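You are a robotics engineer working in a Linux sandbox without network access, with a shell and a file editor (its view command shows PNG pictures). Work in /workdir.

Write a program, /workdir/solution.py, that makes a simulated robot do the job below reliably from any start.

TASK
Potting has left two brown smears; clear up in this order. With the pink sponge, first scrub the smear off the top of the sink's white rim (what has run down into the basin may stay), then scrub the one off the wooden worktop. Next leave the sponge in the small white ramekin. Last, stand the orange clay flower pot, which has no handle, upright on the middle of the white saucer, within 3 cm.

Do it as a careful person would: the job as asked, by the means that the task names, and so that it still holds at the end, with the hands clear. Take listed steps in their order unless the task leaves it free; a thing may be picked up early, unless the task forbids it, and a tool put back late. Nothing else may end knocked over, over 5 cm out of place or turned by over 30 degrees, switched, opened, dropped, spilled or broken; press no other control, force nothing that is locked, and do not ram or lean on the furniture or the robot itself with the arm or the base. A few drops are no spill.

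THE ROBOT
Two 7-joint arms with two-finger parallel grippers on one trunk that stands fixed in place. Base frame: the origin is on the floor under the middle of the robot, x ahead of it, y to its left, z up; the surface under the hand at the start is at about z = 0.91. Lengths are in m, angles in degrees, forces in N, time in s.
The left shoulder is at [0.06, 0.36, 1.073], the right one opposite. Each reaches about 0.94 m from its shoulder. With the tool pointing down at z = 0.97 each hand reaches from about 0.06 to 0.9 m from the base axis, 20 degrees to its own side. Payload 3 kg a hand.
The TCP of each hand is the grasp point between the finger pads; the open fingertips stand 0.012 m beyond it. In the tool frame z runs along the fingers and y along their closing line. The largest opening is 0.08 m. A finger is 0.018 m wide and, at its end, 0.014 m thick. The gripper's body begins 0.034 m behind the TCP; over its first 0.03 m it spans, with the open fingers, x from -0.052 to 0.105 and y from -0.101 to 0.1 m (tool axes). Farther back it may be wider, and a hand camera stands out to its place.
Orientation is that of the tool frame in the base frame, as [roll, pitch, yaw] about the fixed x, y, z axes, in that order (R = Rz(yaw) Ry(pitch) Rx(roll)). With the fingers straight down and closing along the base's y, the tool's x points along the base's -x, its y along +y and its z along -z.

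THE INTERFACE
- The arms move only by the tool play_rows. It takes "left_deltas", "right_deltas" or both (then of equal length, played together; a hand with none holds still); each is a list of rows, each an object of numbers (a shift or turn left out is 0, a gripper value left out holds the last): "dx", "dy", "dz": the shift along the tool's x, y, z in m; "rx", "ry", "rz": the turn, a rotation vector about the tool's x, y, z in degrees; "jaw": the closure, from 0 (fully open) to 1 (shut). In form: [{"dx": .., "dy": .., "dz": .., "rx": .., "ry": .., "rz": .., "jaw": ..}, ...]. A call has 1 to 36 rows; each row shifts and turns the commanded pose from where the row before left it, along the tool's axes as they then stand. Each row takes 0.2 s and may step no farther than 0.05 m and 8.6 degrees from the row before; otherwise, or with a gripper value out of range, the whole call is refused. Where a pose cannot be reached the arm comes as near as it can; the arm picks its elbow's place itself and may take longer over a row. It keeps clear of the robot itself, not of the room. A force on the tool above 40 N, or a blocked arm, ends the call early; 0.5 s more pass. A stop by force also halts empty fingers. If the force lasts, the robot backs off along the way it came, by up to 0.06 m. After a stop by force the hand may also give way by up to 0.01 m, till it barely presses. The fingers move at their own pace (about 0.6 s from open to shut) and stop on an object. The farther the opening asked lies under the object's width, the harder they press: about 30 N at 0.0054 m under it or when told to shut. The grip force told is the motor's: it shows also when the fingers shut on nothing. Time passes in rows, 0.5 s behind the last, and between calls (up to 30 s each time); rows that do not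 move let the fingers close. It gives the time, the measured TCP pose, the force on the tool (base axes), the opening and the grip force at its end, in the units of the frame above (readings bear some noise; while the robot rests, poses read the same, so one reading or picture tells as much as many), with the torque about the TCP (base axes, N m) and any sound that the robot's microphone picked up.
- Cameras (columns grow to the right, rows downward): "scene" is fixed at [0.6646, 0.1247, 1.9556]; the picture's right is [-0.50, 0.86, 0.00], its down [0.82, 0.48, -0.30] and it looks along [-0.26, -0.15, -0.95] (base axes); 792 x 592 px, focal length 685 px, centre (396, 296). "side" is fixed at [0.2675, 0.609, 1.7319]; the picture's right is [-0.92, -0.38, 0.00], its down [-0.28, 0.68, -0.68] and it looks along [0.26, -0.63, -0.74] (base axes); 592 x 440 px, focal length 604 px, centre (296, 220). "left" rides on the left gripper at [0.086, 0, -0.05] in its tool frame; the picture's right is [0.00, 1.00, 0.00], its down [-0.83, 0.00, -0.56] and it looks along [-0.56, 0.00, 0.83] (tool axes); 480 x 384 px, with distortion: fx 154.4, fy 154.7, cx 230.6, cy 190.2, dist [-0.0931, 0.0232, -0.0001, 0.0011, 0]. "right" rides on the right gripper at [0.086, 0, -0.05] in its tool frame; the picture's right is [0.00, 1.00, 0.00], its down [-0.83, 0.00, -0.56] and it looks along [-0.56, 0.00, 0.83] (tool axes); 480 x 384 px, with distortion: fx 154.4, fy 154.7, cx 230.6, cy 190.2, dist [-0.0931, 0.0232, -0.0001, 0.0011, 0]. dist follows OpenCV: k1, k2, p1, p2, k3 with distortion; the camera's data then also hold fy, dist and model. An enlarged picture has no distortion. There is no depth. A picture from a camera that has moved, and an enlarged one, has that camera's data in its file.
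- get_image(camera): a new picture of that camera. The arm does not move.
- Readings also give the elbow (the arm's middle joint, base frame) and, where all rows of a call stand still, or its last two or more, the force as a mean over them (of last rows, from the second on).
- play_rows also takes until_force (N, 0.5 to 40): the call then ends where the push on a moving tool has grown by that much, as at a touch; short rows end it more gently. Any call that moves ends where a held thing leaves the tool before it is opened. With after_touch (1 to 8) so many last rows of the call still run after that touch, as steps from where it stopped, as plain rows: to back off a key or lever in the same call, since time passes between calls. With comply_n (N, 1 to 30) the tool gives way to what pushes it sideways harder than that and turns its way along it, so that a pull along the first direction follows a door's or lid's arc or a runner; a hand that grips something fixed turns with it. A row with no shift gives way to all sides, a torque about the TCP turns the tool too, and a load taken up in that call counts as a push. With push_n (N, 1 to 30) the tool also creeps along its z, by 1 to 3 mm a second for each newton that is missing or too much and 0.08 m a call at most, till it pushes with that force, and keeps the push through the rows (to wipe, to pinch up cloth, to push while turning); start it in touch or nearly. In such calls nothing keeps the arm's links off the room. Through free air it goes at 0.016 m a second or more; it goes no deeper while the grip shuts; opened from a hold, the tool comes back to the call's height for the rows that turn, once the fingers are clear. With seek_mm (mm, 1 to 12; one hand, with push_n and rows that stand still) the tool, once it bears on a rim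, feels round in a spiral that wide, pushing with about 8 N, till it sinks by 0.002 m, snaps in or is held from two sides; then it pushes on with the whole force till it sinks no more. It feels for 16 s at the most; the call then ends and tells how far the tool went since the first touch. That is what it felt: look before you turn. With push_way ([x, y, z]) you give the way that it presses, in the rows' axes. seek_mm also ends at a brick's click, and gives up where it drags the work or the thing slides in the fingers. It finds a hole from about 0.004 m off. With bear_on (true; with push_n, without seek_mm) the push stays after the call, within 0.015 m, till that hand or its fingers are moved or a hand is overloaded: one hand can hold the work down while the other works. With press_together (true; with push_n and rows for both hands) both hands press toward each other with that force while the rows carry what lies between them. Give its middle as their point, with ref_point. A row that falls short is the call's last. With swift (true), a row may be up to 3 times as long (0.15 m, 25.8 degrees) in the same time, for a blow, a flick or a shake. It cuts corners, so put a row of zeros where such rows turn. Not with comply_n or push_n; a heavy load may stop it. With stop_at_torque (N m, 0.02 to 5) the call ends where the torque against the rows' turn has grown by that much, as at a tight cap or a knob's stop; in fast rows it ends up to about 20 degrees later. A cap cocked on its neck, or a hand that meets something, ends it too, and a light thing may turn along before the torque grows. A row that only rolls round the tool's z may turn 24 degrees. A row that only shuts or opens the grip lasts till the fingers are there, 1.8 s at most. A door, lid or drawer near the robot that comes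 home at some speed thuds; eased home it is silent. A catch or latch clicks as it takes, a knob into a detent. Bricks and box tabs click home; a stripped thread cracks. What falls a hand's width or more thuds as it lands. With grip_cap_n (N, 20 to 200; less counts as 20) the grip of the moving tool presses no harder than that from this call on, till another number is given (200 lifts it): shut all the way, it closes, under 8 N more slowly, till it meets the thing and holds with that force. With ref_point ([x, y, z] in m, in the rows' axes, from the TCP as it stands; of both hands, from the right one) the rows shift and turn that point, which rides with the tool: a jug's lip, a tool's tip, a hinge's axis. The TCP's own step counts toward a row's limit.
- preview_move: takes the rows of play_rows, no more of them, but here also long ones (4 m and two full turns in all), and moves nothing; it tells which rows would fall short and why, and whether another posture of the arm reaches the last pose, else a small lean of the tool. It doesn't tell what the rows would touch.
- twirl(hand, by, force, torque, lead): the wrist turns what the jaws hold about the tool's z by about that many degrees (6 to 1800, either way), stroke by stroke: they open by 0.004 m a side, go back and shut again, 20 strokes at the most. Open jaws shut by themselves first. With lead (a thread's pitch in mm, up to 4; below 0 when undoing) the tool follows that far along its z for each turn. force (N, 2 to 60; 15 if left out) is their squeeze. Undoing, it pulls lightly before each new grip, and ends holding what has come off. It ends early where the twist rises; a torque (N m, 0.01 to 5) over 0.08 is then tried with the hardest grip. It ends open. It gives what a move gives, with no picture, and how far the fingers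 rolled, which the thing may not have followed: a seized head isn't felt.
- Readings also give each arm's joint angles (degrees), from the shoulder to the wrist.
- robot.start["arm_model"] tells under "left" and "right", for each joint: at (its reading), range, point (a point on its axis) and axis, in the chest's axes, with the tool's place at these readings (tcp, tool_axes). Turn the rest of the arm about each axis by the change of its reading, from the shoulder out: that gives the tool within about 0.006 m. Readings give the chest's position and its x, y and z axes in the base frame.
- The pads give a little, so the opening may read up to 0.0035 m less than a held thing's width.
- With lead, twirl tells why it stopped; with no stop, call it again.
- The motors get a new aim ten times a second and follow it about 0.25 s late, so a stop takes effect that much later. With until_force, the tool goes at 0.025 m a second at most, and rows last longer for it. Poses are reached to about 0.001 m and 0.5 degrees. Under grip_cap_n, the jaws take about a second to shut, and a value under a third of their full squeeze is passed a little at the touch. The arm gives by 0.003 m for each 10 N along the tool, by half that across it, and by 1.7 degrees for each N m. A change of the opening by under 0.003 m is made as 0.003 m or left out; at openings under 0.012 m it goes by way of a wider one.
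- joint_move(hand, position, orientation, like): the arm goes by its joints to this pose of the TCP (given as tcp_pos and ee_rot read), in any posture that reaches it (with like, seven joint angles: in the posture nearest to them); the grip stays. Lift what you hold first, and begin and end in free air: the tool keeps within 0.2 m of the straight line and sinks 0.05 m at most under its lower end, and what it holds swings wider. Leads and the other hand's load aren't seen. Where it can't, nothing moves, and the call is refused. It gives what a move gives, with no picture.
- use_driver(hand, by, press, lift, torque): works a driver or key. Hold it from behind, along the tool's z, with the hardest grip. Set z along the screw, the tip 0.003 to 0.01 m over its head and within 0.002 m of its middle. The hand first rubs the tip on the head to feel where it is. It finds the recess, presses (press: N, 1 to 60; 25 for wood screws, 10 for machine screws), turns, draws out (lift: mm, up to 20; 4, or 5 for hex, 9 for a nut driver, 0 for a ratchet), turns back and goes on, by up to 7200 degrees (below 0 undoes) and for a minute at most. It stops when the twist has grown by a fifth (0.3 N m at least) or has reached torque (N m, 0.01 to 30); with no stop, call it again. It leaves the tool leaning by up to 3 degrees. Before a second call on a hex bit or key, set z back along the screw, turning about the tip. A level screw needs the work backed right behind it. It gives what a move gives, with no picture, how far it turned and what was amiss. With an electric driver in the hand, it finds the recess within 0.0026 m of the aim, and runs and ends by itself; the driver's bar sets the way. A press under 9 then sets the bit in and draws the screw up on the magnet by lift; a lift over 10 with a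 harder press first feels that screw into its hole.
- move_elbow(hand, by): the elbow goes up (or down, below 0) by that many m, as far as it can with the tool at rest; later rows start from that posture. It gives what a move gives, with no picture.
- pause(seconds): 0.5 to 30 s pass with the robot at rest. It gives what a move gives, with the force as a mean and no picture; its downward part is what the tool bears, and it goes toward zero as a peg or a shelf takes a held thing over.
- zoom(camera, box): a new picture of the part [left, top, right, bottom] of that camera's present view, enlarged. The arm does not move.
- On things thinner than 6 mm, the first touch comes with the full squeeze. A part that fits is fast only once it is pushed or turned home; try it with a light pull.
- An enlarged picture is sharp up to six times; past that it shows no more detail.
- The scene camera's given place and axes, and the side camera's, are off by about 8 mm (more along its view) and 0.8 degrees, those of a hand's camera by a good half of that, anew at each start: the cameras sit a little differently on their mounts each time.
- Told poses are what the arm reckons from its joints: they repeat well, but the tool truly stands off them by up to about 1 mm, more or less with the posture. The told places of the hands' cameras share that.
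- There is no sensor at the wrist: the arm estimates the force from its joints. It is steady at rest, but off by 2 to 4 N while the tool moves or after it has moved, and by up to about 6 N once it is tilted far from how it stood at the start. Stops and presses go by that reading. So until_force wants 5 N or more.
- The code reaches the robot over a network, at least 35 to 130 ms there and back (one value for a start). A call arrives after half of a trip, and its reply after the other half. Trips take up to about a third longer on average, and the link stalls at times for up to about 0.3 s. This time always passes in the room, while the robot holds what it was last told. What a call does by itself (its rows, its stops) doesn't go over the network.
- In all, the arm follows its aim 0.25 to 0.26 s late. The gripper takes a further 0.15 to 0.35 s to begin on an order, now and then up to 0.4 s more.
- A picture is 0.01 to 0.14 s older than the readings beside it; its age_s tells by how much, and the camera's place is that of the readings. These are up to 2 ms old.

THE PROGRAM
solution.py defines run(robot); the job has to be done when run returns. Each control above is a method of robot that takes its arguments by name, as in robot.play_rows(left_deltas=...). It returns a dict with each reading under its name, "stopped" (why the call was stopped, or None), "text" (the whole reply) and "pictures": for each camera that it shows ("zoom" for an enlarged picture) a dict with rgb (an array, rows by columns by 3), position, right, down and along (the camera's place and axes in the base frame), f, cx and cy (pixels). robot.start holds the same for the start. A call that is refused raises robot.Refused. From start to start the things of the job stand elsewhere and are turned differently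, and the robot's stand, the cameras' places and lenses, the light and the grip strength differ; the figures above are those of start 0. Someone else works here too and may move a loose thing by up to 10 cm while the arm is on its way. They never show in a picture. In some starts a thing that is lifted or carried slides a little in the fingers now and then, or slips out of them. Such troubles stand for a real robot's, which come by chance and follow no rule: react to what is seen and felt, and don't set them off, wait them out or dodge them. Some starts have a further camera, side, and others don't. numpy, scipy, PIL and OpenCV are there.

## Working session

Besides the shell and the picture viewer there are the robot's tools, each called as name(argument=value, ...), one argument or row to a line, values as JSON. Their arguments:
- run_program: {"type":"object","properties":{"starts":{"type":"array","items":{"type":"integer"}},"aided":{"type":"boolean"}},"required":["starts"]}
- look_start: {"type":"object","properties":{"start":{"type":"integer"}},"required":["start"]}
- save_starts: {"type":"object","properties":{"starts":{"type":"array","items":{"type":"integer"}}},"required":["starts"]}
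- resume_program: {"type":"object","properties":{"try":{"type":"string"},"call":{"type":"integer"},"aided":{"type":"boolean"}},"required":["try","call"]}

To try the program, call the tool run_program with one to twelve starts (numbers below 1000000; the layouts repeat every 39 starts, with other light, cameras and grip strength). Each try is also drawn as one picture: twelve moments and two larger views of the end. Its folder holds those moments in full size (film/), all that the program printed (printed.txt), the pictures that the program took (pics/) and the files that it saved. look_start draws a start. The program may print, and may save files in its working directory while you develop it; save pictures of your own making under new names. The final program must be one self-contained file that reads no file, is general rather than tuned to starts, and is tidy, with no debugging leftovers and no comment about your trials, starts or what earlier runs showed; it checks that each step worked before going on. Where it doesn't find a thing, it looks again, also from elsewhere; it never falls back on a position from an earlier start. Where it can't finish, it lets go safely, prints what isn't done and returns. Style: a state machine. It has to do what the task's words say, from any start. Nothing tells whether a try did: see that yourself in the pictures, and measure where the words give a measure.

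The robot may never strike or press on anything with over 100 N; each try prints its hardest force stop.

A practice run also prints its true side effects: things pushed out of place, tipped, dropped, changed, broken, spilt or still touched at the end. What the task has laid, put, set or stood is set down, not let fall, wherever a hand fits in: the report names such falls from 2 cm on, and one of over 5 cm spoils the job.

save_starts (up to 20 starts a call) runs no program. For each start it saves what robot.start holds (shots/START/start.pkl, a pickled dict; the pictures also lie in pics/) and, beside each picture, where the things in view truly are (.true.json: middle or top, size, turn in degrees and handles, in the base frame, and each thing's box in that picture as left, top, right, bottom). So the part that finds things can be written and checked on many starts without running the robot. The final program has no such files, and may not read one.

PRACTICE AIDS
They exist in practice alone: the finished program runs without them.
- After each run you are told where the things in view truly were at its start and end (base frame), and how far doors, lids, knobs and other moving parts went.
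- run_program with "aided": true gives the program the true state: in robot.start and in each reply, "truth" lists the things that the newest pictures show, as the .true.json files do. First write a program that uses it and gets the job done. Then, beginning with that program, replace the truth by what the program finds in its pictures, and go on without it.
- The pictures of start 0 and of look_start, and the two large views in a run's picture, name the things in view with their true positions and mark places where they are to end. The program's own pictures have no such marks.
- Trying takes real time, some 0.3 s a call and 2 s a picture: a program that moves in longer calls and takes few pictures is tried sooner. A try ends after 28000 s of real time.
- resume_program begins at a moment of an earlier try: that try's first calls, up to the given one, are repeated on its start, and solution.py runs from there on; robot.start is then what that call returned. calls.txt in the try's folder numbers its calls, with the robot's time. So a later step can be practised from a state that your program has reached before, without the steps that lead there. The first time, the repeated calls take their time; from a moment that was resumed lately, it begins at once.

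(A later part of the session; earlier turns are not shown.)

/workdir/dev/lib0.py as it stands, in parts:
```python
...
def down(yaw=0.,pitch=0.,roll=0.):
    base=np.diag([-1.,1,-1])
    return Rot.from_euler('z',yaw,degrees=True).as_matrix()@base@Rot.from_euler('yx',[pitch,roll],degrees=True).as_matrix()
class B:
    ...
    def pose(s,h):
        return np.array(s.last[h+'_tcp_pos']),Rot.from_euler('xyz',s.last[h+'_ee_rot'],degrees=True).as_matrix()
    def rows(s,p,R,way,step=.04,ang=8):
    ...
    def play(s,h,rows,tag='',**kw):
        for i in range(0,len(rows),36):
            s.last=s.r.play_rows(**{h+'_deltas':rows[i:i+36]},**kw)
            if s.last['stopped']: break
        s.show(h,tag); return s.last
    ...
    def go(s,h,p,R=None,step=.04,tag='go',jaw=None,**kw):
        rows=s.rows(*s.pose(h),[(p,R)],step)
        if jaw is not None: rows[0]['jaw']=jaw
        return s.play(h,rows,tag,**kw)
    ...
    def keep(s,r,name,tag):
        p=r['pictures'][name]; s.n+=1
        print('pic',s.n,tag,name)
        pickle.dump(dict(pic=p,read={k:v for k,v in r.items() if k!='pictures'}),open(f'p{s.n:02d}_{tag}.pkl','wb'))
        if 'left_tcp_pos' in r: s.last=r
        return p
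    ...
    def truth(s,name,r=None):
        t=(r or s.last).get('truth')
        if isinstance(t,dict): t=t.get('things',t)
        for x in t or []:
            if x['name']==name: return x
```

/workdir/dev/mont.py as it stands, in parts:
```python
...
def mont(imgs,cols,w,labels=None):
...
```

View /workdir/view/v.png

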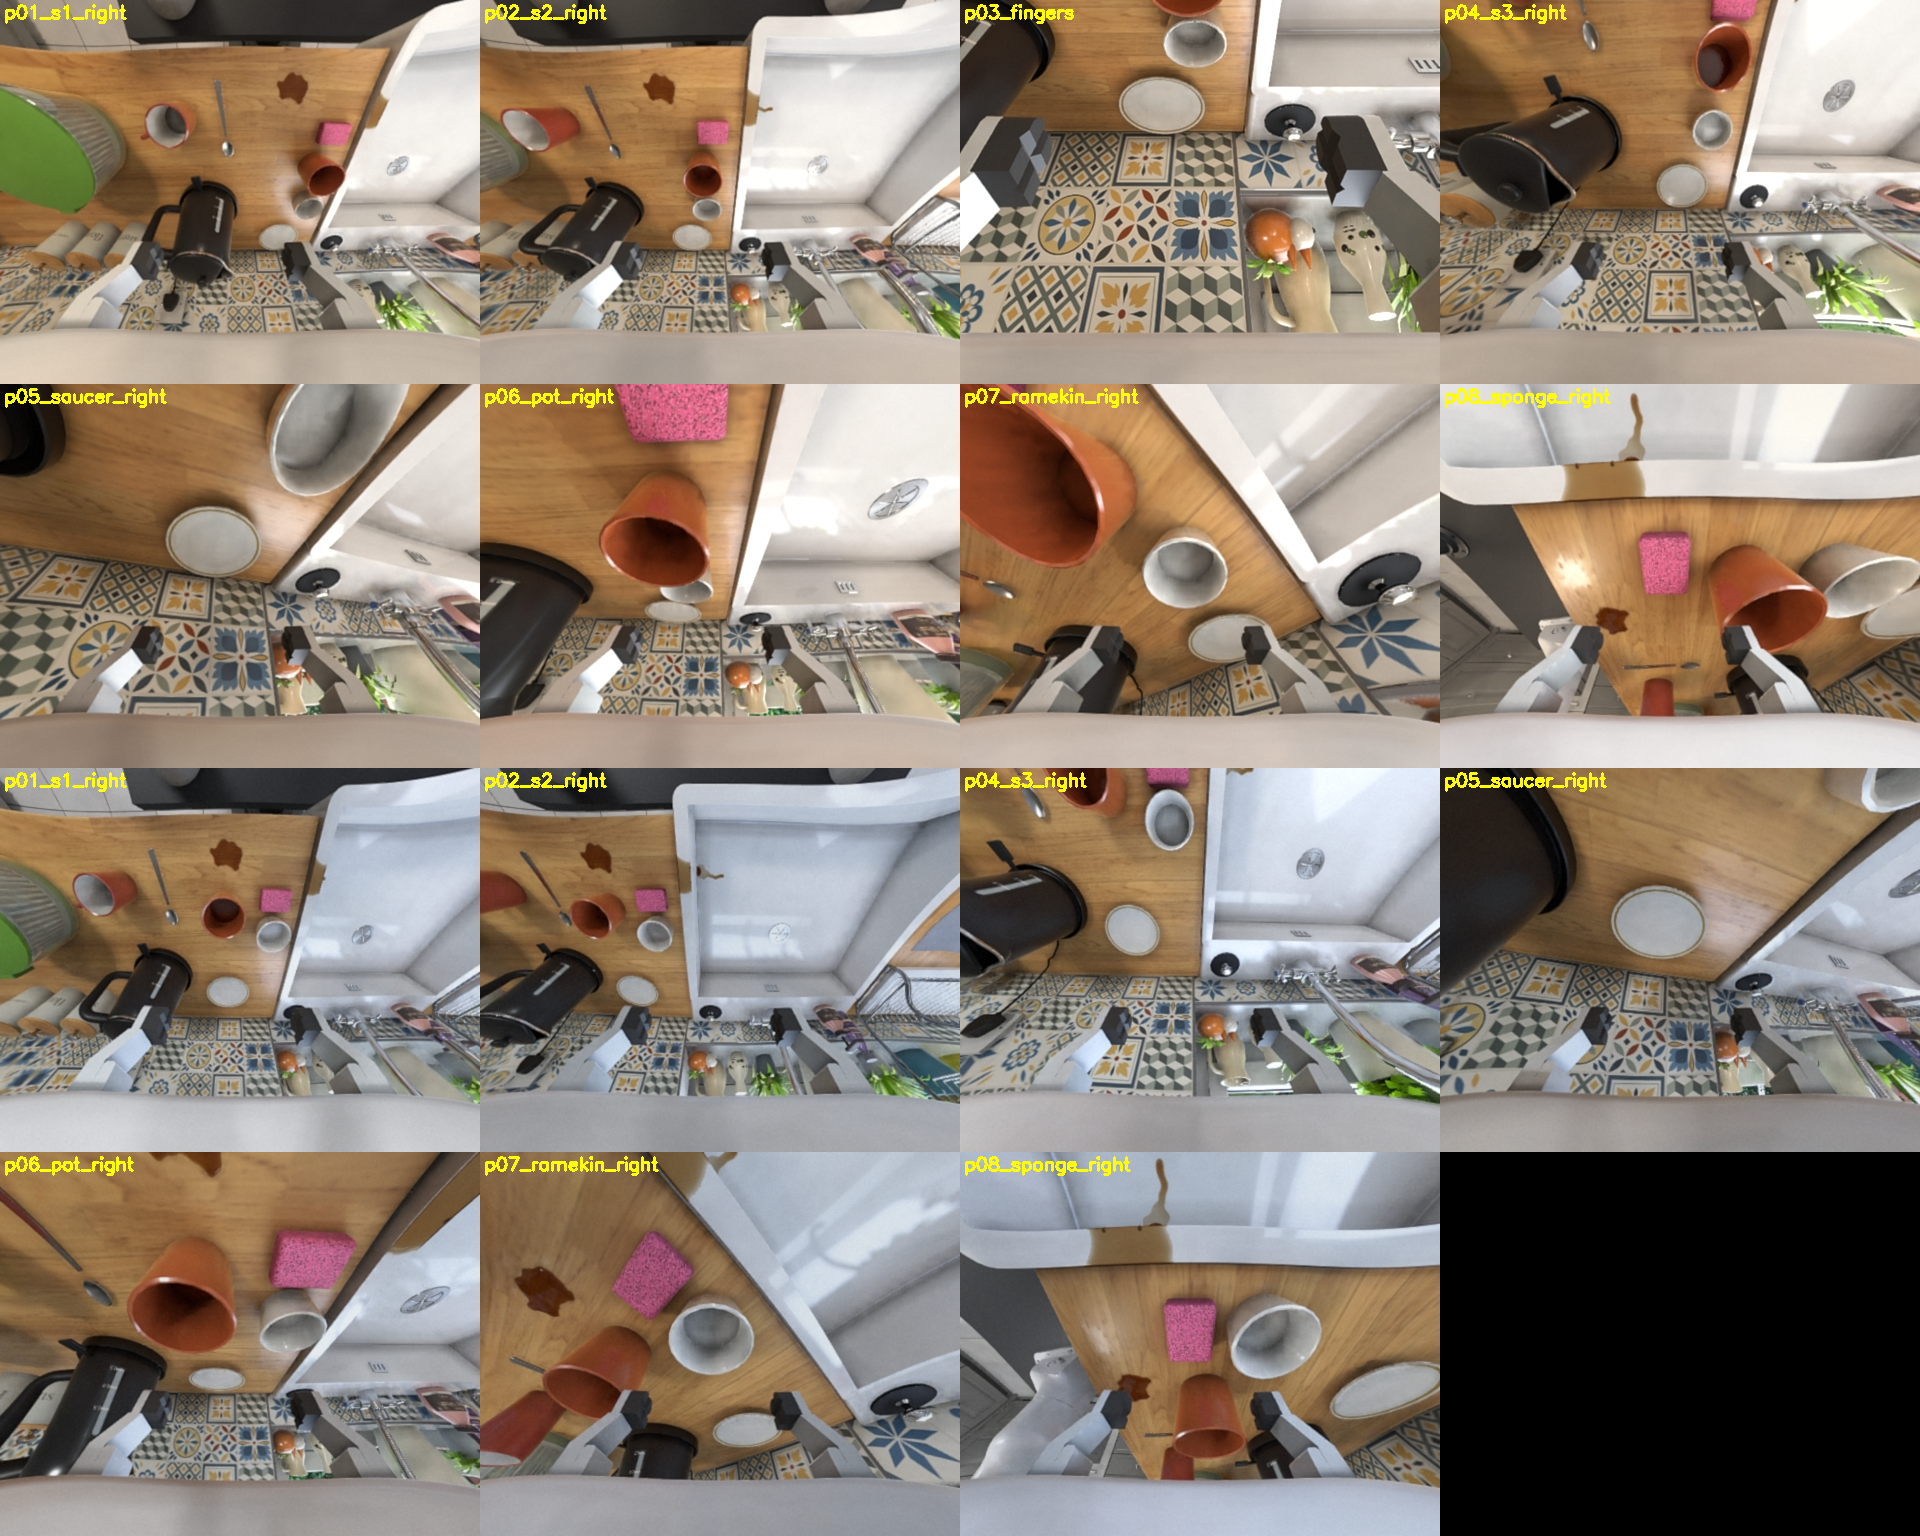

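```bash
cd /workdir; ls runs/009_start1/pics; cat runs/009_start1/pics/*right*.json | head -c 1500; echo; cat runs/009_start1/calls.txt | cut -c1-200; cat dev/tab.py; python3 - <<'E'
import json,glob,numpy as np
for s in range(39):
    T={}
    for f in glob.glob(f'shots/{s}/pics/*.true.json'):
        d=json.load(open(f)); d=d['things'] if isinstance(d,dict) else d
        for t in d: T[t['name']]=t
    try:
        S=np.array(T['pink sponge']['centre'][:2])
    except KeyError: print(s,'no sponge'); continue
    print(s,S,*[ (n[:3],np.round(np.array(T[n]['centre'][:2])-S,3).tolist()) if n in T else (n[:3],None) for n in('ramekin','flower pot','saucer')])
E
```

```text
000_left.json
000_left.png
000_right.json
000_right.png
000_scene.json
000_scene.png
000_side.json
000_side.png
003_right.json
003_right.png
006_right.json
006_right.png
007_zoom.json
007_zoom.png
009_right.json
009_right.png
011_right.json
011_right.png
014_right.json
014_right.png
016_right.json
016_right.png
018_right.json
018_right.png
{"position": [0.4422, -0.2742, 1.3178], "right": [0.0031, 1.0, 0.0029], "down": [0.8288, -0.0043, 0.5595], "along": [0.5595, 0.0007, -0.8288], "f": 154.4, "cx": 230.6, "cy": 190.2, "fy": 154.7, "dist": [-0.0931, 0.0232, -0.0001, 0.0011, 0], "model": "radial", "age_s": 0.045}{"position": [0.2929, -0.2198, 1.2895], "right": [0.0034, 1.0, 0.0017], "down": [0.8266, -0.0038, 0.5628], "along": [0.5628, -0.0005, -0.8266], "f": 154.4, "cx": 230.6, "cy": 190.2, "fy": 154.7, "dist": [-0.0931, 0.0232, -0.0001, 0.0011, 0], "model": "radial", "age_s": 0.018}{"position": [0.2943, 0.019, 1.2908], "right": [0.0032, 1.0, 0.0013], "down": [0.8274, -0.0033, 0.5616], "along": [0.5616, -0.0007, -0.8274], "f": 154.4, "cx": 230.6, "cy": 190.2, "fy": 154.7, "dist": [-0.0931, 0.0232, -0.0001,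 0.0011, 0], "model": "radial", "age_s": 0.043}{"position": [0.5131, -0.0774, 1.2897], "right": [0.0038, 1.0, 0.0005], "down": [0.827, -0.0034, 0.5622], "along": [0.5622, -0.0017, -0.827], "f": 154.4, "cx": 230.6, "cy": 190.2, "fy": 154.7, "dist": [-0.0931, 0.0232, -0.0001, 0.0011, 0], "model": "radial", "age_s": 0.047}{"position": [0.5618, -0.141, 1.0973], "right": [-0.2557, 0.9667, -0.0015], "down": [0.5682, 0.1516, 0.8088], "along": [0.7821, 0.206, -0.5881], "f": 154.4, "cx": 230.6, "cy": 190.2, "fy": 154.7, "dist": [-0.0931, 0.0232, -0.0001, 0.0011, 0], "model": "radial", "age_s": 0.051}{"position": [0.353, -0.0861, 1.0765], "right": [0.0033, 1.0, 0.0049], "down": [0.5811, -0.0059, 0.8138], "along": [0.8138, 
1 2.0 s play_rows
2 3.5 s play_rows
3 3.6 s get_image
4 5.9 s play_rows
5 6.0 s get_image
6 6.0 s zoom
7 8.4 s play_rows
8 8.4 s get_image
9 10.5 s play_rows
10 10.6 s get_image
11 12.2 s play_rows
12 12.3 s get_image
13 14.3 s play_rows
14 14.3 s get_image
15 16.4 s play_rows
16 16.4 s get_image
import json,pickle,glob,sys,numpy as np
names=set()
for s in range(40):
    d=pickle.load(open(f'shots/{s}/start.pkl','rb'))
    T={}
    for f in glob.glob(f'shots/{s}/pics/*.true.json'):
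        for t in json.load(open(f))['things']: T[t['name']]=t
    names|=set(T)
    def c(n): 
        return ' '.join('%.3f'%v for v in T[n]['centre'][:2]) if n in T else '-'
    sp=np.array(T['pink sponge']['corners']); e1=sp[1]-sp[0]; e2=sp[2]-sp[1]
    if np.linalg.norm(e2)>np.linalg.norm(e1): e1,e2=e2,e1
    print(s,'sp',c('pink sponge'),'%.0f %.3f %.3f'%(np.degrees(np.arctan2(e1[1],e1[0]))%180,np.linalg.norm(e1),np.linalg.norm(e2)),T['pink sponge']['top_z'],'| ram',c('ramekin'),T['ramekin']['size'][1:],'| pot',c('flower pot'),T['flower pot']['size'][1:],'| sau',c('saucer'),T['saucer']['size'][1:],'| ket',c('kettle'),'| tap',c('cold tap'), 'side' in d['pictures'])
print(names)
0 [0.43 0.03] ('ram', [0.103, -0.05]) ('flo', [0.1, -0.15]) ('sau', [0.335, -0.071])
1 [ 0.38 -0.02] ('ram', [0.123, 0.018]) ('flo', [0.072, -0.106]) ('sau', [0.346, -0.094])
2 [ 0.38 -0.02] ('ram', [0.076, -0.043]) ('flo', [0.1, -0.15]) ('sau', [0.314, -0.021])
3 [ 0.38 -0.02] ('ram', [0.134, 0.013]) ('flo', [0.13, -0.116]) ('sau', [0.288, -0.015])
4 [ 0.38 -0.02] ('ram', [0.105, -0.029]) ('flo', [0.042, -0.145]) ('sau', [0.311, -0.066])
5 [ 0.38 -0.02] ('ram', [0.127, 0.009]) ('flo', [0.016, -0.183]) ('sau', [0.292, -0.079])
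6 [ 0.38 -0.07] ('ram', [0.12, 0.014]) ('flo', [0.063, -0.13]) ('sau', [0.312, -0.072])
7 [ 0.38 -0.02] ('ram', [0.189, 0.021]) ('flo', [0.1, -0.15]) ('sau', [0.357, -0.108])
8 [0.38 0.03] ('ram', [0.022, -0.098]) ('flo', [0.163, -0.117]) ('sau', [0.324, -0.038])
9 [ 0.43 -0.02] ('ram', [0.096, 0.011]) ('flo', [0.102, -0.12]) ('sau', [0.291, -0.026])
10 [ 0.53 -0.07] ('ram', [0.096, 0.021]) ('flo', [0.067, -0.099]) ('sau', [0.304, -0.07])
11 [ 0.43 -0.02] ('ram', [0.091, -0.032]) ('flo', [0.1, -0.15]) ('sau', [0.32, -0.098])
12 [ 0.43 -0.07] ('ram', [0.189, 0.006]) ('flo', [0.127, -0.124]) ('sau', [0.393, -0.033])
13 [ 0.43 -0.07] ('ram', [0.085, 0.016]) ('flo', [0.116, -0.127]) ('sau', [0.388, -0.021])
14 [0.38 0.03] ('ram', [0.209, -0.016]) ('flo', [0.092, -0.022]) ('sau', [0.367, -0.073])
15 [ 0.38 -0.07] ('ram', [0.218, -0.018]) ('flo', [0.032, -0.173]) ('sau', [0.386, -0.041])
16 [ 0.53 -0.07] ('ram', [0.138, 0.019]) ('flo', [0.118, -0.124]) ('sau', [0.3, -0.026])
17 [ 0.43 -0.07] ('ram', [0.112, 0.022]) ('flo', [0.041, -0.143]) ('sau', [0.346, -0.033])
18 [ 0.38 -0.02] ('ram', [0.106, -0.025]) ('flo', [0.1, -0.15]) ('sau', [0.362, -0.058])
19 [ 0.38 -0.07] ('ram', [0.141, 0.029]) ('flo', [0.115, -0.102]) ('sau', [0.378, -0.012])
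20 [ 0.38 -0.07] ('ram', [0.086, 0.005]) ('flo', [0.059, -0.132]) ('sau', [0.33, -0.024])
21 [ 0.38 -0.02] ('ram', [0.097, 0.022]) ('flo', [0.036, -0.181]) ('sau', [0.339, -0.005])
22 [ 0.38 -0.02] ('ram', [0.138, 0.008]) ('flo', [0.059, -0.127]) ('sau', [0.347, -0.044])
23 [ 0.38 -0.07] ('ram', [0.109, -0.023]) ('flo', [0.1, -0.15]) ('sau', [0.312, -0.105])
24 [ 0.38 -0.02] ('ram', [0.087, 0.005]) ('flo', [0.1, -0.15]) ('sau', [0.245, -0.068])
25 [ 0.43 -0.07] ('ram', [0.101, 0.01]) ('flo', [0.033, -0.162]) ('sau', [0.306, -0.046])
26 [0.38 0.03] ('ram', [0.089, -0.02]) ('flo', [0.02, -0.15]) ('sau', [0.329, -0.101])
27 [ 0.43 -0.07] ('ram', [0.11, 0.028]) ('flo', [0.047, -0.131]) ('sau', [0.326, -0.003])
28 [ 0.43 -0.07] ('ram', [0.099, -0.008]) ('flo', [0.16, -0.123]) ('sau', [0.393, -0.071])
29 [ 0.43 -0.02] ('ram', [0.125, 0.026]) ('flo', [0.085, -0.101]) ('sau', [0.328, -0.025])
30 [ 0.38 -0.12] ('ram', [0.08, 0.002]) ('flo', [0.023, -0.117]) ('sau', [0.299, -0.11])
31 [ 0.43 -0.02] ('ram', [0.097, 0.018]) ('flo', [0.1, -0.15]) ('sau', [0.282, -0.077])
32 [ 0.38 -0.07] ('ram', [0.177, 0.008]) ('flo', [0.097, -0.121]) ('sau', [0.342, -0.04])
33 [ 0.43 -0.02] ('ram', [0.106, 0.021]) ('flo', [0.044, -0.115]) ('sau', [0.314, -0.092])
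34 [ 0.48 -0.02] ('ram', [0.174, 0.024]) ('flo', [0.08, -0.139]) ('sau', [0.356, -0.026])
35 [0.38 0.03] ('ram', [0.116, 0.017]) ('flo', [0.069, -0.121]) ('sau', [0.379, -0.055])
36 [ 0.38 -0.02] ('ram', [0.103, 0.028]) ('flo', [0.133, -0.085]) ('sau', [0.371, -0.039])
37 [ 0.43 -0.07] ('ram', [0.105, 0.02]) ('flo', [0.073, -0.114]) ('sau', [0.252, -0.014])
38 [ 0.43 -0.07] ('ram', [0.15, 0.026]) ('flo', [0.137, -0.109]) ('sau', [0.342, -0.004])
```

```bash
cd /workdir; cat > dev/e8.py <<'E'
def run(robot):
    b=B(robot); h='right'; b.show=lambda *a:None
    import builtins
    W={n:np.array(b.truth(n)['centre']) for n in('pink sponge','ramekin','flower pot','saucer')}
    def pic(tag):
        r=robot.get_image(camera=h); r.update({k:v for k,v in b.last.items() if k.startswith('right_')}); b.keep(r,h,tag)
        for n in W:
            if b.truth(n,r): W[n]=np.array(b.truth(n,r)['centre'])
    pr=builtins.print; builtins.print=lambda *a:None
    p,R=b.pose('left'); b.play('left',b.rows(p,R,[([p[0]-.05,p[1],1.29],R),([.32,.45,1.3],down(0))],step=.049))
    pr(b.last['left_tcp_pos'],b.last['left_elbow'])
    p,R=b.pose(h); b.play(h,b.rows(p,R,[([*p[:2],1.26],R),([.38,-.22,1.22],down(0))],step=.049)); pic('s1')
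    b.go(h,[.38,.02,1.22],down(0),step=.049); pic('s2')
    b.go(h,[.62,-.05,1.22],down(0),step=.049); pic('s3')
    b.go(h,[.55,-.02,1.20],down(-90),step=.049); pic('s4')
    b.go(h,[.42,-.02,1.12],down(-90),step=.049); pic('s5')
    b.go(h,[.42,-.08,1.12],down(0),step=.049); pic('s6')
    b.go(h,[.42,-.08,1.15],down(90),step=.049); pic('s7')
    pr(b.last['right_joint angles'],b.last['right_ee_rot'])
    b.go(h,[.42,-.08,1.15],down(0),step=.049)
    X=W['pink sponge']; b.go(h,[X[0],X[1],1.02],down(-90),step=.049); pic('sponge')
    b.go(h,[X[0],X[1],1.02],down(0),step=.049); pic('sponge0')
    builtins.print=pr
E
cat dev/lib0.py dev/e8.py > solution.py
```

```text
(no output)
```

run_program(
  starts=[2,5,13,20,24,26,36,38],
  aided=true,
)

```text
start 2: the program ran to its end; ended at 34 s after 20 calls; force stops 0; side effects: none; picture: runs/010_start2/film.png
truly, at the start (base frame, m): pink sponge middle [0.38, -0.02, 0.923]; ramekin middle [0.456, -0.063, 0.933], turned 177.0 degrees; flower pot middle [0.48, -0.17, 0.95], turned -90.0 degrees; saucer middle [0.694, -0.041, 0.92], turned -168.0 degrees; kettle lid middle [0.605, -0.337, 1.125], turned to -0.0 degrees (shut 0.0, open 82.0); kettle middle [0.595, -0.363, 1.024], turned -110.0 degrees; kettle plug middle [0.821, -0.45, 1.114], turned -90.0 degrees; kettle switch middle [0.496, -0.352, 0.948], turned to 0.0 degrees (shut 0.0, open 14.0); kettle socket switch middle [0.829, -0.476, 1.149], turned to 9.0 degrees (shut -9.0, open 9.0); kettle base middle [0.606, -0.333, 0.921], turned -110.0 degrees; kettle cord middle [0.787, -0.431, 0.963]; sugar canister lid middle [0.74, -0.61, 1.055], turned -90.0 degrees; tap spout middle [0.712, 0.345, 1.175], turned to 0.0 degrees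 (shut -50.0, open 50.0); red mug middle [0.356, -0.398, 0.956], turned -70.0 degrees; long spoon middle [0.36, -0.28, 0.913], turned -82.0 degrees; sugar canister middle [0.74, -0.61, 0.975], turned -90.0 degrees
truly, at the end (base frame, m): pink sponge middle [0.38, -0.02, 0.923]; ramekin middle [0.456, -0.063, 0.933], turned 177.0 degrees; flower pot middle [0.48, -0.17, 0.95], turned -90.0 degrees; saucer middle [0.694, -0.041, 0.92], turned -168.0 degrees; long spoon middle [0.36, -0.28, 0.913], turned -82.0 degrees; kettle switch middle [0.496, -0.352, 0.948], turned to 0.0 degrees (shut 0.0, open 14.0); red mug middle [0.356, -0.398, 0.956], turned -70.0 degrees; kettle base middle [0.606, -0.333, 0.921], turned -110.0 degrees; kettle middle [0.595, -0.363, 1.024], turned -110.0 degrees; kettle lid middle [0.605, -0.337, 1.125], turned to -0.0 degrees (shut 0.0, open 82.0); tap spout middle [0.712, 0.345, 1.175], turned to 0.0 degrees (shut -50.0, open 50.0); sink plug middle [0.78, 0.12, 0.947], turned -90.0 degrees
truly, parts that move: kettle lid turns from 0 (shut) to 82 (open) degrees: -0 at the start, -0 to -0 on the way, -0 at the end; kettle switch turns from 0 (shut) to 14 (open) degrees: 0 at the start, 0 to 0 on the way, 0 at the end; kettle socket switch turns from -9 (shut) to 9 (open) degrees: 9 at the start, 9 to 9 on the way, 9 at the end; tap spout turns from -50 (shut) to 50 (open) degrees: 0 at the start, 0 to 0 on the way, 0 at the end; salad spinner lid turns from 0 (shut) to 100 (open) degrees: -0 at the start, -0 to -0 on the way, -0 at the end; cold tap turns from 0 (shut) to 90 (open) degrees: 0 at the start, 0 to 0 on the way, 0 at the end
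[0.3208, 0.4496, 1.3005] [-0.1189, 0.4432, 1.3331]
[146.6, 40.0, -123.5, 125.0, 33.0, 81.3, -80.1] [-179.8, 0.2, -89.7]

start 5: the program ran to its end; ended at 33 s after 20 calls; force stops 0; side effects: none; picture: runs/010_start5/film.png
truly, at the start (base frame, m): pink sponge middle [0.38, -0.02, 0.923]; ramekin middle [0.507, -0.011, 0.933], turned -51.0 degrees; flower pot middle [0.396, -0.203, 0.95], turned -82.0 degrees; saucer middle [0.672, -0.099, 0.92], turned 89.0 degrees; kettle lid middle [0.605, -0.337, 1.125], turned to -0.0 degrees (shut 0.0, open 82.0); kettle middle [0.595, -0.363, 1.024], turned -110.0 degrees; tap spout middle [0.712, 0.345, 1.175], turned to 0.0 degrees (shut -50.0, open 50.0); kettle switch middle [0.496, -0.352, 0.948], turned to 0.0 degrees (shut 0.0, open 14.0); sink plug middle [0.78, 0.12, 0.947], turned -90.0 degrees; kettle base middle [0.606, -0.333, 0.921], turned -110.0 degrees; cold tap middle [0.78, 0.274, 0.97], turned to 0.0 degrees (shut 0.0, open 90.0); kettle plug middle [0.821, -0.45, 1.114], turned -90.0 degrees; fox planter middle [0.893, 0.087, 1.068], turned -90.0 degrees; kettle socket switch middle [0.829, -0.476, 1.149], turned to 9.0 degrees (shut -9.0, open 9.0); red mug middle [0.356, -0.397, 0.956], turned -70.0 degrees; vinegar cruet middle [0.913, 0.22, 1.085], turned -90.0 degrees
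truly, at the end (base frame, m): pink sponge middle [0.38, -0.02, 0.923]; ramekin middle [0.507, -0.011, 0.933], turned -51.0 degrees; flower pot middle [0.396, -0.203, 0.95], turned -82.0 degrees; saucer middle [0.672, -0.099, 0.92], turned 89.0 degrees; long spoon middle [0.36, -0.28, 0.913], turned -82.0 degrees; kettle switch middle [0.496, -0.352, 0.948], turned to 0.0 degrees (shut 0.0, open 14.0); red mug middle [0.356, -0.397, 0.956], turned -70.0 degrees; kettle base middle [0.606, -0.333, 0.921], turned -110.0 degrees; kettle middle [0.595, -0.363, 1.024], turned -110.0 degrees; kettle lid middle [0.605, -0.337, 1.125], turned to -0.0 degrees (shut 0.0, open 82.0); tap spout middle [0.712, 0.345, 1.175], turned to 0.0 degrees (shut -50.0, open 50.0); sink plug middle [0.78, 0.12, 0.947], turned -90.0 degrees
truly, parts that move: kettle lid turns from 0 (shut) to 82 (open) degrees: -0 at the start, -0 to -0 on the way, -0 at the end; tap spout turns from -50 (shut) to 50 (open) degrees: 0 at the start, 0 to 0 on the way, 0 at the end; kettle switch turns from 0 (shut) to 14 (open) degrees: 0 at the start, 0 to 0 on the way, 0 at the end; cold tap turns from 0 (shut) to 90 (open) degrees: 0 at the start, 0 to 0 on the way, 0 at the end; kettle socket switch turns from -9 (shut) to 9 (open) degrees: 9 at the start, 9 to 9 on the way, 9 at the end; salad spinner lid turns from 0 (shut) to 100 (open) degrees: -0 at the start, -0 to -0 on the way, -0 at the end
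[0.3202, 0.4496, 1.3001] [-0.121, 0.418, 1.3389]
[145.2, 40.8, -122.8, 124.4, 33.6, 82.3, -80.3] [179.9, 0.0, -90.1]

start 13: the program ran to its end; ended at 32 s after 20 calls; force stops 0; side effects: none; picture: runs/010_start13/film.png
truly, at the start (base frame, m): pink sponge middle [0.43, -0.07, 0.923]; ramekin middle [0.515, -0.054, 0.933], turned 24.0 degrees; flower pot middle [0.546, -0.197, 0.95], turned -169.0 degrees; saucer middle [0.818, -0.091, 0.92], turned 68.0 degrees; kettle lid middle [0.655, -0.387, 1.125], turned to -0.0 degrees (shut 0.0, open 82.0); kettle middle [0.645, -0.413, 1.024], turned -110.0 degrees; kettle switch middle [0.546, -0.402, 0.948], turned to 0.0 degrees (shut 0.0, open 14.0); red mug middle [0.406, -0.447, 0.956], turned -70.0 degrees; tap spout middle [0.762, 0.295, 1.175], turned to 0.0 degrees (shut -50.0, open 50.0); long spoon middle [0.41, -0.33, 0.913], turned -82.0 degrees; salad spinner lid middle [0.439, -0.69, 1.051], turned to -0.0 degrees (shut 0.0, open 100.0); kettle base middle [0.656, -0.383, 0.921], turned -110.0 degrees; kettle plug middle [0.871, -0.5, 1.114], turned -90.0 degrees; sink plug middle [0.83, 0.07, 0.947], turned -90.0 degrees; kettle socket switch middle [0.879, -0.526, 1.149], turned to 9.0 degrees (shut -9.0, open 9.0); salad spinner basket middle [0.44, -0.69, 0.968], turned to -0.0 degrees (shut 0.0, open 360.0)
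truly, at the end (base frame, m): pink sponge middle [0.43, -0.07, 0.923]; ramekin middle [0.515, -0.054, 0.933], turned 24.0 degrees; flower pot middle [0.546, -0.197, 0.95], turned -169.0 degrees; saucer middle [0.818, -0.091, 0.92], turned 68.0 degrees; long spoon middle [0.41, -0.33, 0.913], turned -82.0 degrees; kettle switch middle [0.546, -0.402, 0.948], turned to 0.0 degrees (shut 0.0, open 14.0); red mug middle [0.406, -0.447, 0.956], turned -70.0 degrees; kettle base middle [0.656, -0.383, 0.921], turned -110.0 degrees; kettle middle [0.645, -0.413, 1.024], turned -110.0 degrees; kettle lid middle [0.655, -0.387, 1.125], turned to -0.0 degrees (shut 0.0, open 82.0); sink plug middle [0.83, 0.07, 0.947], turned -90.0 degrees
truly, parts that move: kettle lid turns from 0 (shut) to 82 (open) degrees: -0 at the start, -0 to -0 on the way, -0 at the end; kettle switch turns from 0 (shut) to 14 (open) degrees: 0 at the start, 0 to 0 on the way, 0 at the end; tap spout turns from -50 (shut) to 50 (open) degrees: 0 at the start, 0 to 0 on the way, 0 at the end; salad spinner lid turns from 0 (shut) to 100 (open) degrees: -0 at the start, -0 to -0 on the way, -0 at the end; kettle socket switch turns from -9 (shut) to 9 (open) degrees: 9 at the start, 9 to 9 on the way, 9 at the end; salad spinner basket turns from 0 (shut) to 360 (open) degrees: -0 at the start, -0 to -0 on the way, -0 at the end; cold tap turns from 0 (shut) to 90 (open) degrees: 0 at the start, 0 to 0 on the way, 0 at the end
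[0.3195, 0.4499, 1.2999] [-0.12, 0.449, 1.3309]
[146.4, 40.0, -123.5, 124.8, 32.8, 81.6, -79.5] [179.9, 0.0, -90.3]

start 20: the program ran to its end; ended at 31 s after 20 calls; force stops 0; side effects: none; picture: runs/010_start20/film.png
truly, at the start (base frame, m): pink sponge middle [0.38, -0.07, 0.923]; ramekin middle [0.466, -0.065, 0.933], turned 174.0 degrees; flower pot middle [0.439, -0.202, 0.95], turned -9.0 degrees; saucer middle [0.71, -0.094, 0.92], turned 158.0 degrees; kettle lid middle [0.605, -0.387, 1.125], turned to -0.0 degrees (shut 0.0, open 82.0); kettle switch middle [0.496, -0.402, 0.948], turned to 0.0 degrees (shut 0.0, open 14.0); kettle middle [0.595, -0.413, 1.024], turned -110.0 degrees; long spoon middle [0.36, -0.33, 0.913], turned -82.0 degrees; red mug middle [0.356, -0.447, 0.956], turned -70.0 degrees; tap spout middle [0.712, 0.295, 1.175], turned to 0.0 degrees (shut -50.0, open 50.0); kettle base middle [0.606, -0.383, 0.921], turned -110.0 degrees; sink plug middle [0.78, 0.07, 0.947], turned -90.0 degrees; fox planter middle [0.893, 0.037, 1.068], turned -90.0 degrees; cold tap middle [0.78, 0.224, 0.97], turned to 0.0 degrees (shut 0.0, open 90.0); salad spinner lid middle [0.389, -0.69, 1.051], turned to -0.0 degrees (shut 0.0, open 100.0); kettle plug middle [0.821, -0.5, 1.114], turned -90.0 degrees
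truly, at the end (base frame, m): pink sponge middle [0.38, -0.07, 0.923]; ramekin middle [0.466, -0.065, 0.933], turned 174.0 degrees; flower pot middle [0.439, -0.202, 0.95], turned -9.0 degrees; saucer middle [0.71, -0.094, 0.92], turned 158.0 degrees; long spoon middle [0.36, -0.33, 0.913], turned -82.0 degrees; kettle switch middle [0.496, -0.402, 0.948], turned to 0.0 degrees (shut 0.0, open 14.0); red mug middle [0.356, -0.447, 0.956], turned -70.0 degrees; kettle base middle [0.606, -0.383, 0.921], turned -110.0 degrees; kettle middle [0.595, -0.413, 1.024], turned -110.0 degrees; kettle lid middle [0.605, -0.387, 1.125], turned to -0.0 degrees (shut 0.0, open 82.0); sink plug middle [0.78, 0.07, 0.947], turned -90.0 degrees; tap spout middle [0.712, 0.295, 1.175], turned to 0.0 degrees (shut -50.0, open 50.0)
truly, parts that move: kettle lid turns from 0 (shut) to 82 (open) degrees: -0 at the start, -0 to -0 on the way, -0 at the end; kettle switch turns from 0 (shut) to 14 (open) degrees: 0 at the start, 0 to 0 on the way, 0 at the end; tap spout turns from -50 (shut) to 50 (open) degrees: 0 at the start, 0 to 0 on the way, 0 at the end; cold tap turns from 0 (shut) to 90 (open) degrees: 0 at the start, 0 to 0 on the way, 0 at the end; salad spinner lid turns from 0 (shut) to 100 (open) degrees: -0 at the start, -0 to -0 on the way, -0 at the end
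[0.3205, 0.449, 1.3001] [-0.117, 0.4579, 1.3289]
[146.7, 39.9, -123.6, 124.7, 32.5, 81.7, -79.4] [-180.0, -0.2, -90.1]

start 24: the program ran to its end; ended at 33 s after 20 calls; force stops 0; side effects: none; picture: runs/010_start24/film.png
truly, at the start (base frame, m): pink sponge middle [0.38, -0.02, 0.923]; ramekin middle [0.467, -0.015, 0.933], turned -158.0 degrees; flower pot middle [0.48, -0.17, 0.95], turned -90.0 degrees; saucer middle [0.625, -0.088, 0.92], turned -164.0 degrees; kettle lid middle [0.605, -0.337, 1.125], turned to -0.0 degrees (shut 0.0, open 82.0); kettle middle [0.595, -0.363, 1.024], turned -110.0 degrees; kettle switch middle [0.496, -0.352, 0.948], turned to 0.0 degrees (shut 0.0, open 14.0); kettle base middle [0.606, -0.333, 0.921], turned -110.0 degrees; red mug middle [0.356, -0.397, 0.956], turned -70.0 degrees; long spoon middle [0.36, -0.28, 0.913], turned -82.0 degrees; tap spout middle [0.712, 0.345, 1.175], turned to 0.0 degrees (shut -50.0, open 50.0); kettle plug middle [0.821, -0.45, 1.114], turned -90.0 degrees; kettle socket switch middle [0.829, -0.476, 1.149], turned to 9.0 degrees (shut -9.0, open 9.0); salad spinner lid middle [0.389, -0.64, 1.051], turned to -0.0 degrees (shut 0.0, open 100.0); kettle cord middle [0.787, -0.431, 0.963]; sugar canister lid middle [0.74, -0.61, 1.055], turned -90.0 degrees
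truly, at the end (base frame, m): pink sponge middle [0.38, -0.02, 0.923]; ramekin middle [0.467, -0.015, 0.933], turned -158.0 degrees; flower pot middle [0.48, -0.17, 0.95], turned -90.0 degrees; saucer middle [0.625, -0.088, 0.92], turned -164.0 degrees; long spoon middle [0.36, -0.28, 0.913], turned -82.0 degrees; kettle switch middle [0.496, -0.352, 0.948], turned to 0.0 degrees (shut 0.0, open 14.0); red mug middle [0.356, -0.397, 0.956], turned -70.0 degrees; kettle base middle [0.606, -0.333, 0.921], turned -110.0 degrees; kettle middle [0.595, -0.363, 1.024], turned -110.0 degrees; kettle lid middle [0.605, -0.337, 1.125], turned to -0.0 degrees (shut 0.0, open 82.0); tap spout middle [0.712, 0.345, 1.175], turned to 0.0 degrees (shut -50.0, open 50.0); sink plug middle [0.78, 0.12, 0.947], turned -90.0 degrees
truly, parts that move: kettle lid turns from 0 (shut) to 82 (open) degrees: -0 at the start, -0 to -0 on the way, -0 at the end; kettle switch turns from 0 (shut) to 14 (open) degrees: 0 at the start, 0 to 0 on the way, 0 at the end; tap spout turns from -50 (shut) to 50 (open) degrees: 0 at the start, 0 to 0 on the way, 0 at the end; kettle socket switch turns from -9 (shut) to 9 (open) degrees: 9 at the start, 9 to 9 on the way, 9 at the end; salad spinner lid turns from 0 (shut) to 100 (open) degrees: -0 at the start, -0 to -0 on the way, -0 at the end; cold tap turns from 0 (shut) to 90 (open) degrees: 0 at the start, 0 to 0 on the way, 0 at the end
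[0.3206, 0.4484, 1.3002] [-0.1212, 0.4201, 1.3389]
[146.3, 40.1, -123.4, 124.7, 32.9, 81.8, -79.5] [179.8, 0.0, -90.4]

start 26: the program ran to its end; ended at 32 s after 20 calls; force stops 0; side effects: none; picture: runs/010_start26/film.png
truly, at the start (base frame, m): pink sponge middle [0.38, 0.03, 0.923]; ramekin middle [0.469, 0.01, 0.933], turned -95.0 degrees; flower pot middle [0.4, -0.12, 0.95], turned -1.0 degrees; saucer middle [0.709, -0.071, 0.92], turned 178.0 degrees; kettle lid middle [0.605, -0.287, 1.125], turned to -0.0 degrees (shut 0.0, open 82.0); tap spout middle [0.712, 0.395, 1.175], turned to 0.0 degrees (shut -50.0, open 50.0); kettle middle [0.595, -0.313, 1.024], turned -110.0 degrees; kettle switch middle [0.496, -0.302, 0.948], turned to 0.0 degrees (shut 0.0, open 14.0); cold tap middle [0.78, 0.324, 0.97], turned to 0.0 degrees (shut 0.0, open 90.0); vinegar cruet middle [0.913, 0.27, 1.085], turned -90.0 degrees; red mug middle [0.356, -0.348, 0.956], turned -70.0 degrees; kettle base middle [0.606, -0.283, 0.921], turned -110.0 degrees; fox planter middle [0.893, 0.137, 1.068], turned -90.0 degrees; sink plug middle [0.78, 0.17, 0.947], turned -90.0 degrees; long spoon middle [0.36, -0.23, 0.913], turned -82.0 degrees; kettle plug middle [0.821, -0.4, 1.114], turned -90.0 degrees
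truly, at the end (base frame, m): pink sponge middle [0.38, 0.03, 0.923]; ramekin middle [0.469, 0.01, 0.933], turned -95.0 degrees; flower pot middle [0.4, -0.12, 0.95], turned -1.0 degrees; saucer middle [0.709, -0.071, 0.92], turned 178.0 degrees; long spoon middle [0.36, -0.23, 0.913], turned -82.0 degrees; kettle switch middle [0.496, -0.302, 0.948], turned to 0.0 degrees (shut 0.0, open 14.0); red mug middle [0.356, -0.348, 0.956], turned -70.0 degrees; kettle base middle [0.606, -0.283, 0.921], turned -110.0 degrees; kettle middle [0.595, -0.313, 1.024], turned -110.0 degrees; kettle lid middle [0.605, -0.287, 1.125], turned to -0.0 degrees (shut 0.0, open 82.0); tap spout middle [0.712, 0.395, 1.175], turned to 0.0 degrees (shut -50.0, open 50.0); sink plug middle [0.78, 0.17, 0.947], turned -90.0 degrees
truly, parts that move: kettle lid turns from 0 (shut) to 82 (open) degrees: -0 at the start, -0 to -0 on the way, -0 at the end; tap spout turns from -50 (shut) to 50 (open) degrees: 0 at the start, 0 to 0 on the way, 0 at the end; kettle switch turns from 0 (shut) to 14 (open) degrees: 0 at the start, 0 to 0 on the way, 0 at the end; cold tap turns from 0 (shut) to 90 (open) degrees: 0 at the start, 0 to 0 on the way, 0 at the end; kettle socket switch turns from -9 (shut) to 9 (open) degrees: 9 at the start, 9 to 9 on the way, 9 at the end; salad spinner lid turns from 0 (shut) to 100 (open) degrees: -0 at the start, -0 to -0 on the way, -0 at the end; salad spinner basket turns from 0 (shut) to 360 (open) degrees: -0 at the start, -0 to -0 on the way, -0 at the end
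[0.3208, 0.45, 1.301] [-0.118, 0.3751, 1.3461]
[145.5, 40.5, -123.0, 124.4, 33.3, 82.3, -80.1] [179.8, -0.1, -90.0]

start 36: the program ran to its end; ended at 33 s after 20 calls; force stops 0; side effects: none; picture: runs/010_start36/film.png
truly, at the start (base frame, m): pink sponge middle [0.38, -0.02, 0.923]; ramekin middle [0.483, 0.008, 0.933], turned 75.0 degrees; flower pot middle [0.513, -0.105, 0.95], turned 179.0 degrees; saucer middle [0.751, -0.059, 0.92], turned -28.0 degrees; kettle lid middle [0.605, -0.337, 1.125], turned to -0.0 degrees (shut 0.0, open 82.0); kettle middle [0.595, -0.363, 1.024], turned -110.0 degrees; kettle switch middle [0.496, -0.352, 0.948], turned to 0.0 degrees (shut 0.0, open 14.0); kettle plug middle [0.821, -0.45, 1.114], turned -90.0 degrees; kettle base middle [0.606, -0.333, 0.921], turned -110.0 degrees; kettle socket switch middle [0.829, -0.476, 1.149], turned to 9.0 degrees (shut -9.0, open 9.0); tap spout middle [0.712, 0.345, 1.175], turned to 0.0 degrees (shut -50.0, open 50.0); red mug middle [0.356, -0.398, 0.956], turned -70.0 degrees; long spoon middle [0.36, -0.28, 0.913], turned -82.0 degrees; kettle cord middle [0.787, -0.431, 0.963]; sugar canister lid middle [0.74, -0.61, 1.055], turned -90.0 degrees; salad spinner lid middle [0.388, -0.64, 1.051], turned to -0.0 degrees (shut 0.0, open 100.0)
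truly, at the end (base frame, m): pink sponge middle [0.38, -0.02, 0.923]; ramekin middle [0.483, 0.008, 0.933], turned 75.0 degrees; flower pot middle [0.513, -0.105, 0.95], turned 179.0 degrees; saucer middle [0.751, -0.059, 0.92], turned -28.0 degrees; long spoon middle [0.36, -0.28, 0.913], turned -82.0 degrees; kettle switch middle [0.496, -0.352, 0.948], turned to 0.0 degrees (shut 0.0, open 14.0); red mug middle [0.356, -0.398, 0.956], turned -70.0 degrees; kettle base middle [0.606, -0.333, 0.921], turned -110.0 degrees; kettle middle [0.595, -0.363, 1.024], turned -110.0 degrees; kettle lid middle [0.605, -0.337, 1.125], turned to -0.0 degrees (shut 0.0, open 82.0); tap spout middle [0.712, 0.345, 1.175], turned to 0.0 degrees (shut -50.0, open 50.0); sink plug middle [0.78, 0.12, 0.947], turned -90.0 degrees
truly, parts that move: kettle lid turns from 0 (shut) to 82 (open) degrees: -0 at the start, -0 to -0 on the way, -0 at the end; kettle switch turns from 0 (shut) to 14 (open) degrees: 0 at the start, 0 to 0 on the way, 0 at the end; kettle socket switch turns from -9 (shut) to 9 (open) degrees: 9 at the start, 9 to 9 on the way, 9 at the end; tap spout turns from -50 (shut) to 50 (open) degrees: 0 at the start, 0 to 0 on the way, 0 at the end; salad spinner lid turns from 0 (shut) to 100 (open) degrees: -0 at the start, -0 to -0 on the way, -0 at the end; cold tap turns from 0 (shut) to 90 (open) degrees: 0 at the start, 0 to 0 on the way, 0 at the end
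[0.3195, 0.4507, 1.301] [-0.121, 0.425, 1.337]
[146.5, 39.6, -123.2, 124.6, 32.4, 81.6, -79.4] [179.9, -0.3, -89.9]

start 38: the program ran to its end; ended at 31 s after 20 calls; force stops 0; side effects: none; picture: runs/010_start38/film.png
truly, at the start (base frame, m): pink sponge middle [0.43, -0.07, 0.923]; ramekin middle [0.58, -0.044, 0.933], turned -139.0 degrees; flower pot middle [0.567, -0.179, 0.95], turned -60.0 degrees; saucer middle [0.772, -0.074, 0.92], turned 73.0 degrees; tap spout middle [0.762, 0.295, 1.175], turned to 0.0 degrees (shut -50.0, open 50.0); kettle lid middle [0.655, -0.387, 1.125], turned to -0.0 degrees (shut 0.0, open 82.0); long spoon middle [0.41, -0.33, 0.913], turned -82.0 degrees; kettle switch middle [0.546, -0.402, 0.948], turned to 0.0 degrees (shut 0.0, open 14.0); kettle middle [0.645, -0.413, 1.024], turned -110.0 degrees; red mug middle [0.406, -0.448, 0.956], turned -70.0 degrees; cold tap middle [0.83, 0.224, 0.97], turned to 0.0 degrees (shut 0.0, open 90.0); sink plug middle [0.83, 0.07, 0.947], turned -90.0 degrees; kettle base middle [0.656, -0.383, 0.921], turned -110.0 degrees; fox planter middle [0.943, 0.037, 1.068], turned -90.0 degrees; vinegar cruet middle [0.963, 0.17, 1.085], turned -90.0 degrees; hot tap middle [0.83, 0.366, 0.97], turned to 0.0 degrees (shut 0.0, open 90.0)
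truly, at the end (base frame, m): pink sponge middle [0.43, -0.07, 0.923]; ramekin middle [0.58, -0.044, 0.933], turned -139.0 degrees; flower pot middle [0.567, -0.179, 0.95], turned -60.0 degrees; saucer middle [0.772, -0.074, 0.92], turned 73.0 degrees; long spoon middle [0.41, -0.33, 0.913], turned -82.0 degrees; kettle switch middle [0.546, -0.402, 0.948], turned to 0.0 degrees (shut 0.0, open 14.0); red mug middle [0.406, -0.448, 0.956], turned -70.0 degrees; kettle base middle [0.656, -0.383, 0.921], turned -110.0 degrees; kettle middle [0.645, -0.413, 1.024], turned -110.0 degrees; kettle lid middle [0.655, -0.387, 1.125], turned to -0.0 degrees (shut 0.0, open 82.0); sink plug middle [0.83, 0.07, 0.947], turned -90.0 degrees
truly, parts that move: tap spout turns from -50 (shut) to 50 (open) degrees: 0 at the start, 0 to 0 on the way, 0 at the end; kettle lid turns from 0 (shut) to 82 (open) degrees: -0 at the start, -0 to -0 on the way, -0 at the end; kettle switch turns from 0 (shut) to 14 (open) degrees: 0 at the start, 0 to 0 on the way, 0 at the end; cold tap turns from 0 (shut) to 90 (open) degrees: 0 at the start, 0 to 0 on the way, 0 at the end; hot tap turns from 0 (shut) to 90 (open) degrees: 0 at the start, 0 to 0 on the way, 0 at the end
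[0.3194, 0.4499, 1.299] [-0.1228, 0.408, 1.3391]
[146.6, 39.8, -123.6, 124.7, 32.5, 81.6, -79.5] [180.0, -0.1, -90.1]
```

```bash
cd /workdir; cat > dev/t1.py <<'E'
import pickle,glob,sys,numpy as np,cv2
sys.path.insert(0,'dev'); from mont import mont
def proj(p,P):
    A=np.array([p['right'],p['down'],p['along']]); v=(P-p['position'])@A.T
    z=np.maximum(v[...,2],1e-3); x=v[...,0]/z; y=v[...,1]/z
    if 'dist' in p:
        k1,k2,p1,p2,k3=p['dist']; r=np.minimum(x*x+y*y,25); s=1+k1*r+k2*r*r
        x,y=x*s+2*p1*x*y+p2*(r+2*x*x),y*s+p1*(r+2*y*y)+2*p2*x*y
    return np.stack([p['cx']+p['f']*x,p['cy']+p.get('fy',p['f'])*y],-1)
def ortho(p,z,x0=.2,x1=.95,y0=-.5,y1=.25,r=.0015):
    X,Y=np.meshgrid(np.arange(x0,x1,r),np.arange(y0,y1,r),indexing='ij')
    u=proj(p,np.stack([X,Y,np.full_like(X,z)],-1)).astype(np.float32)
    return cv2.remap(p['rgb'],u[...,0],u[...,1],cv2.INTER_CUBIC)
ims=[]
for f in sorted(glob.glob(f'runs/010_start{sys.argv[1]}/p0[1-7]*.pkl')):
    o=ortho(pickle.load(open(f,'rb'))['pic'],.91); ims.append(o[:,:,::-1].copy())
hp=[]
for i in (1,3,4,5,6):
    g=np.log(ims[i].astype(np.float32)+8)[...,1]; h=cv2.GaussianBlur(g,(0,0),1)-cv2.GaussianBlur(g,(0,0),5)
    hp.append(cv2.cvtColor(np.clip(128+h*2000,0,255).astype(np.uint8),cv2.COLOR_GRAY2BGR))
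cv2.imwrite('view/v.png',mont(ims+hp,4,500))
E
python3 dev/t1.py 20
```

```text
(no output)
```

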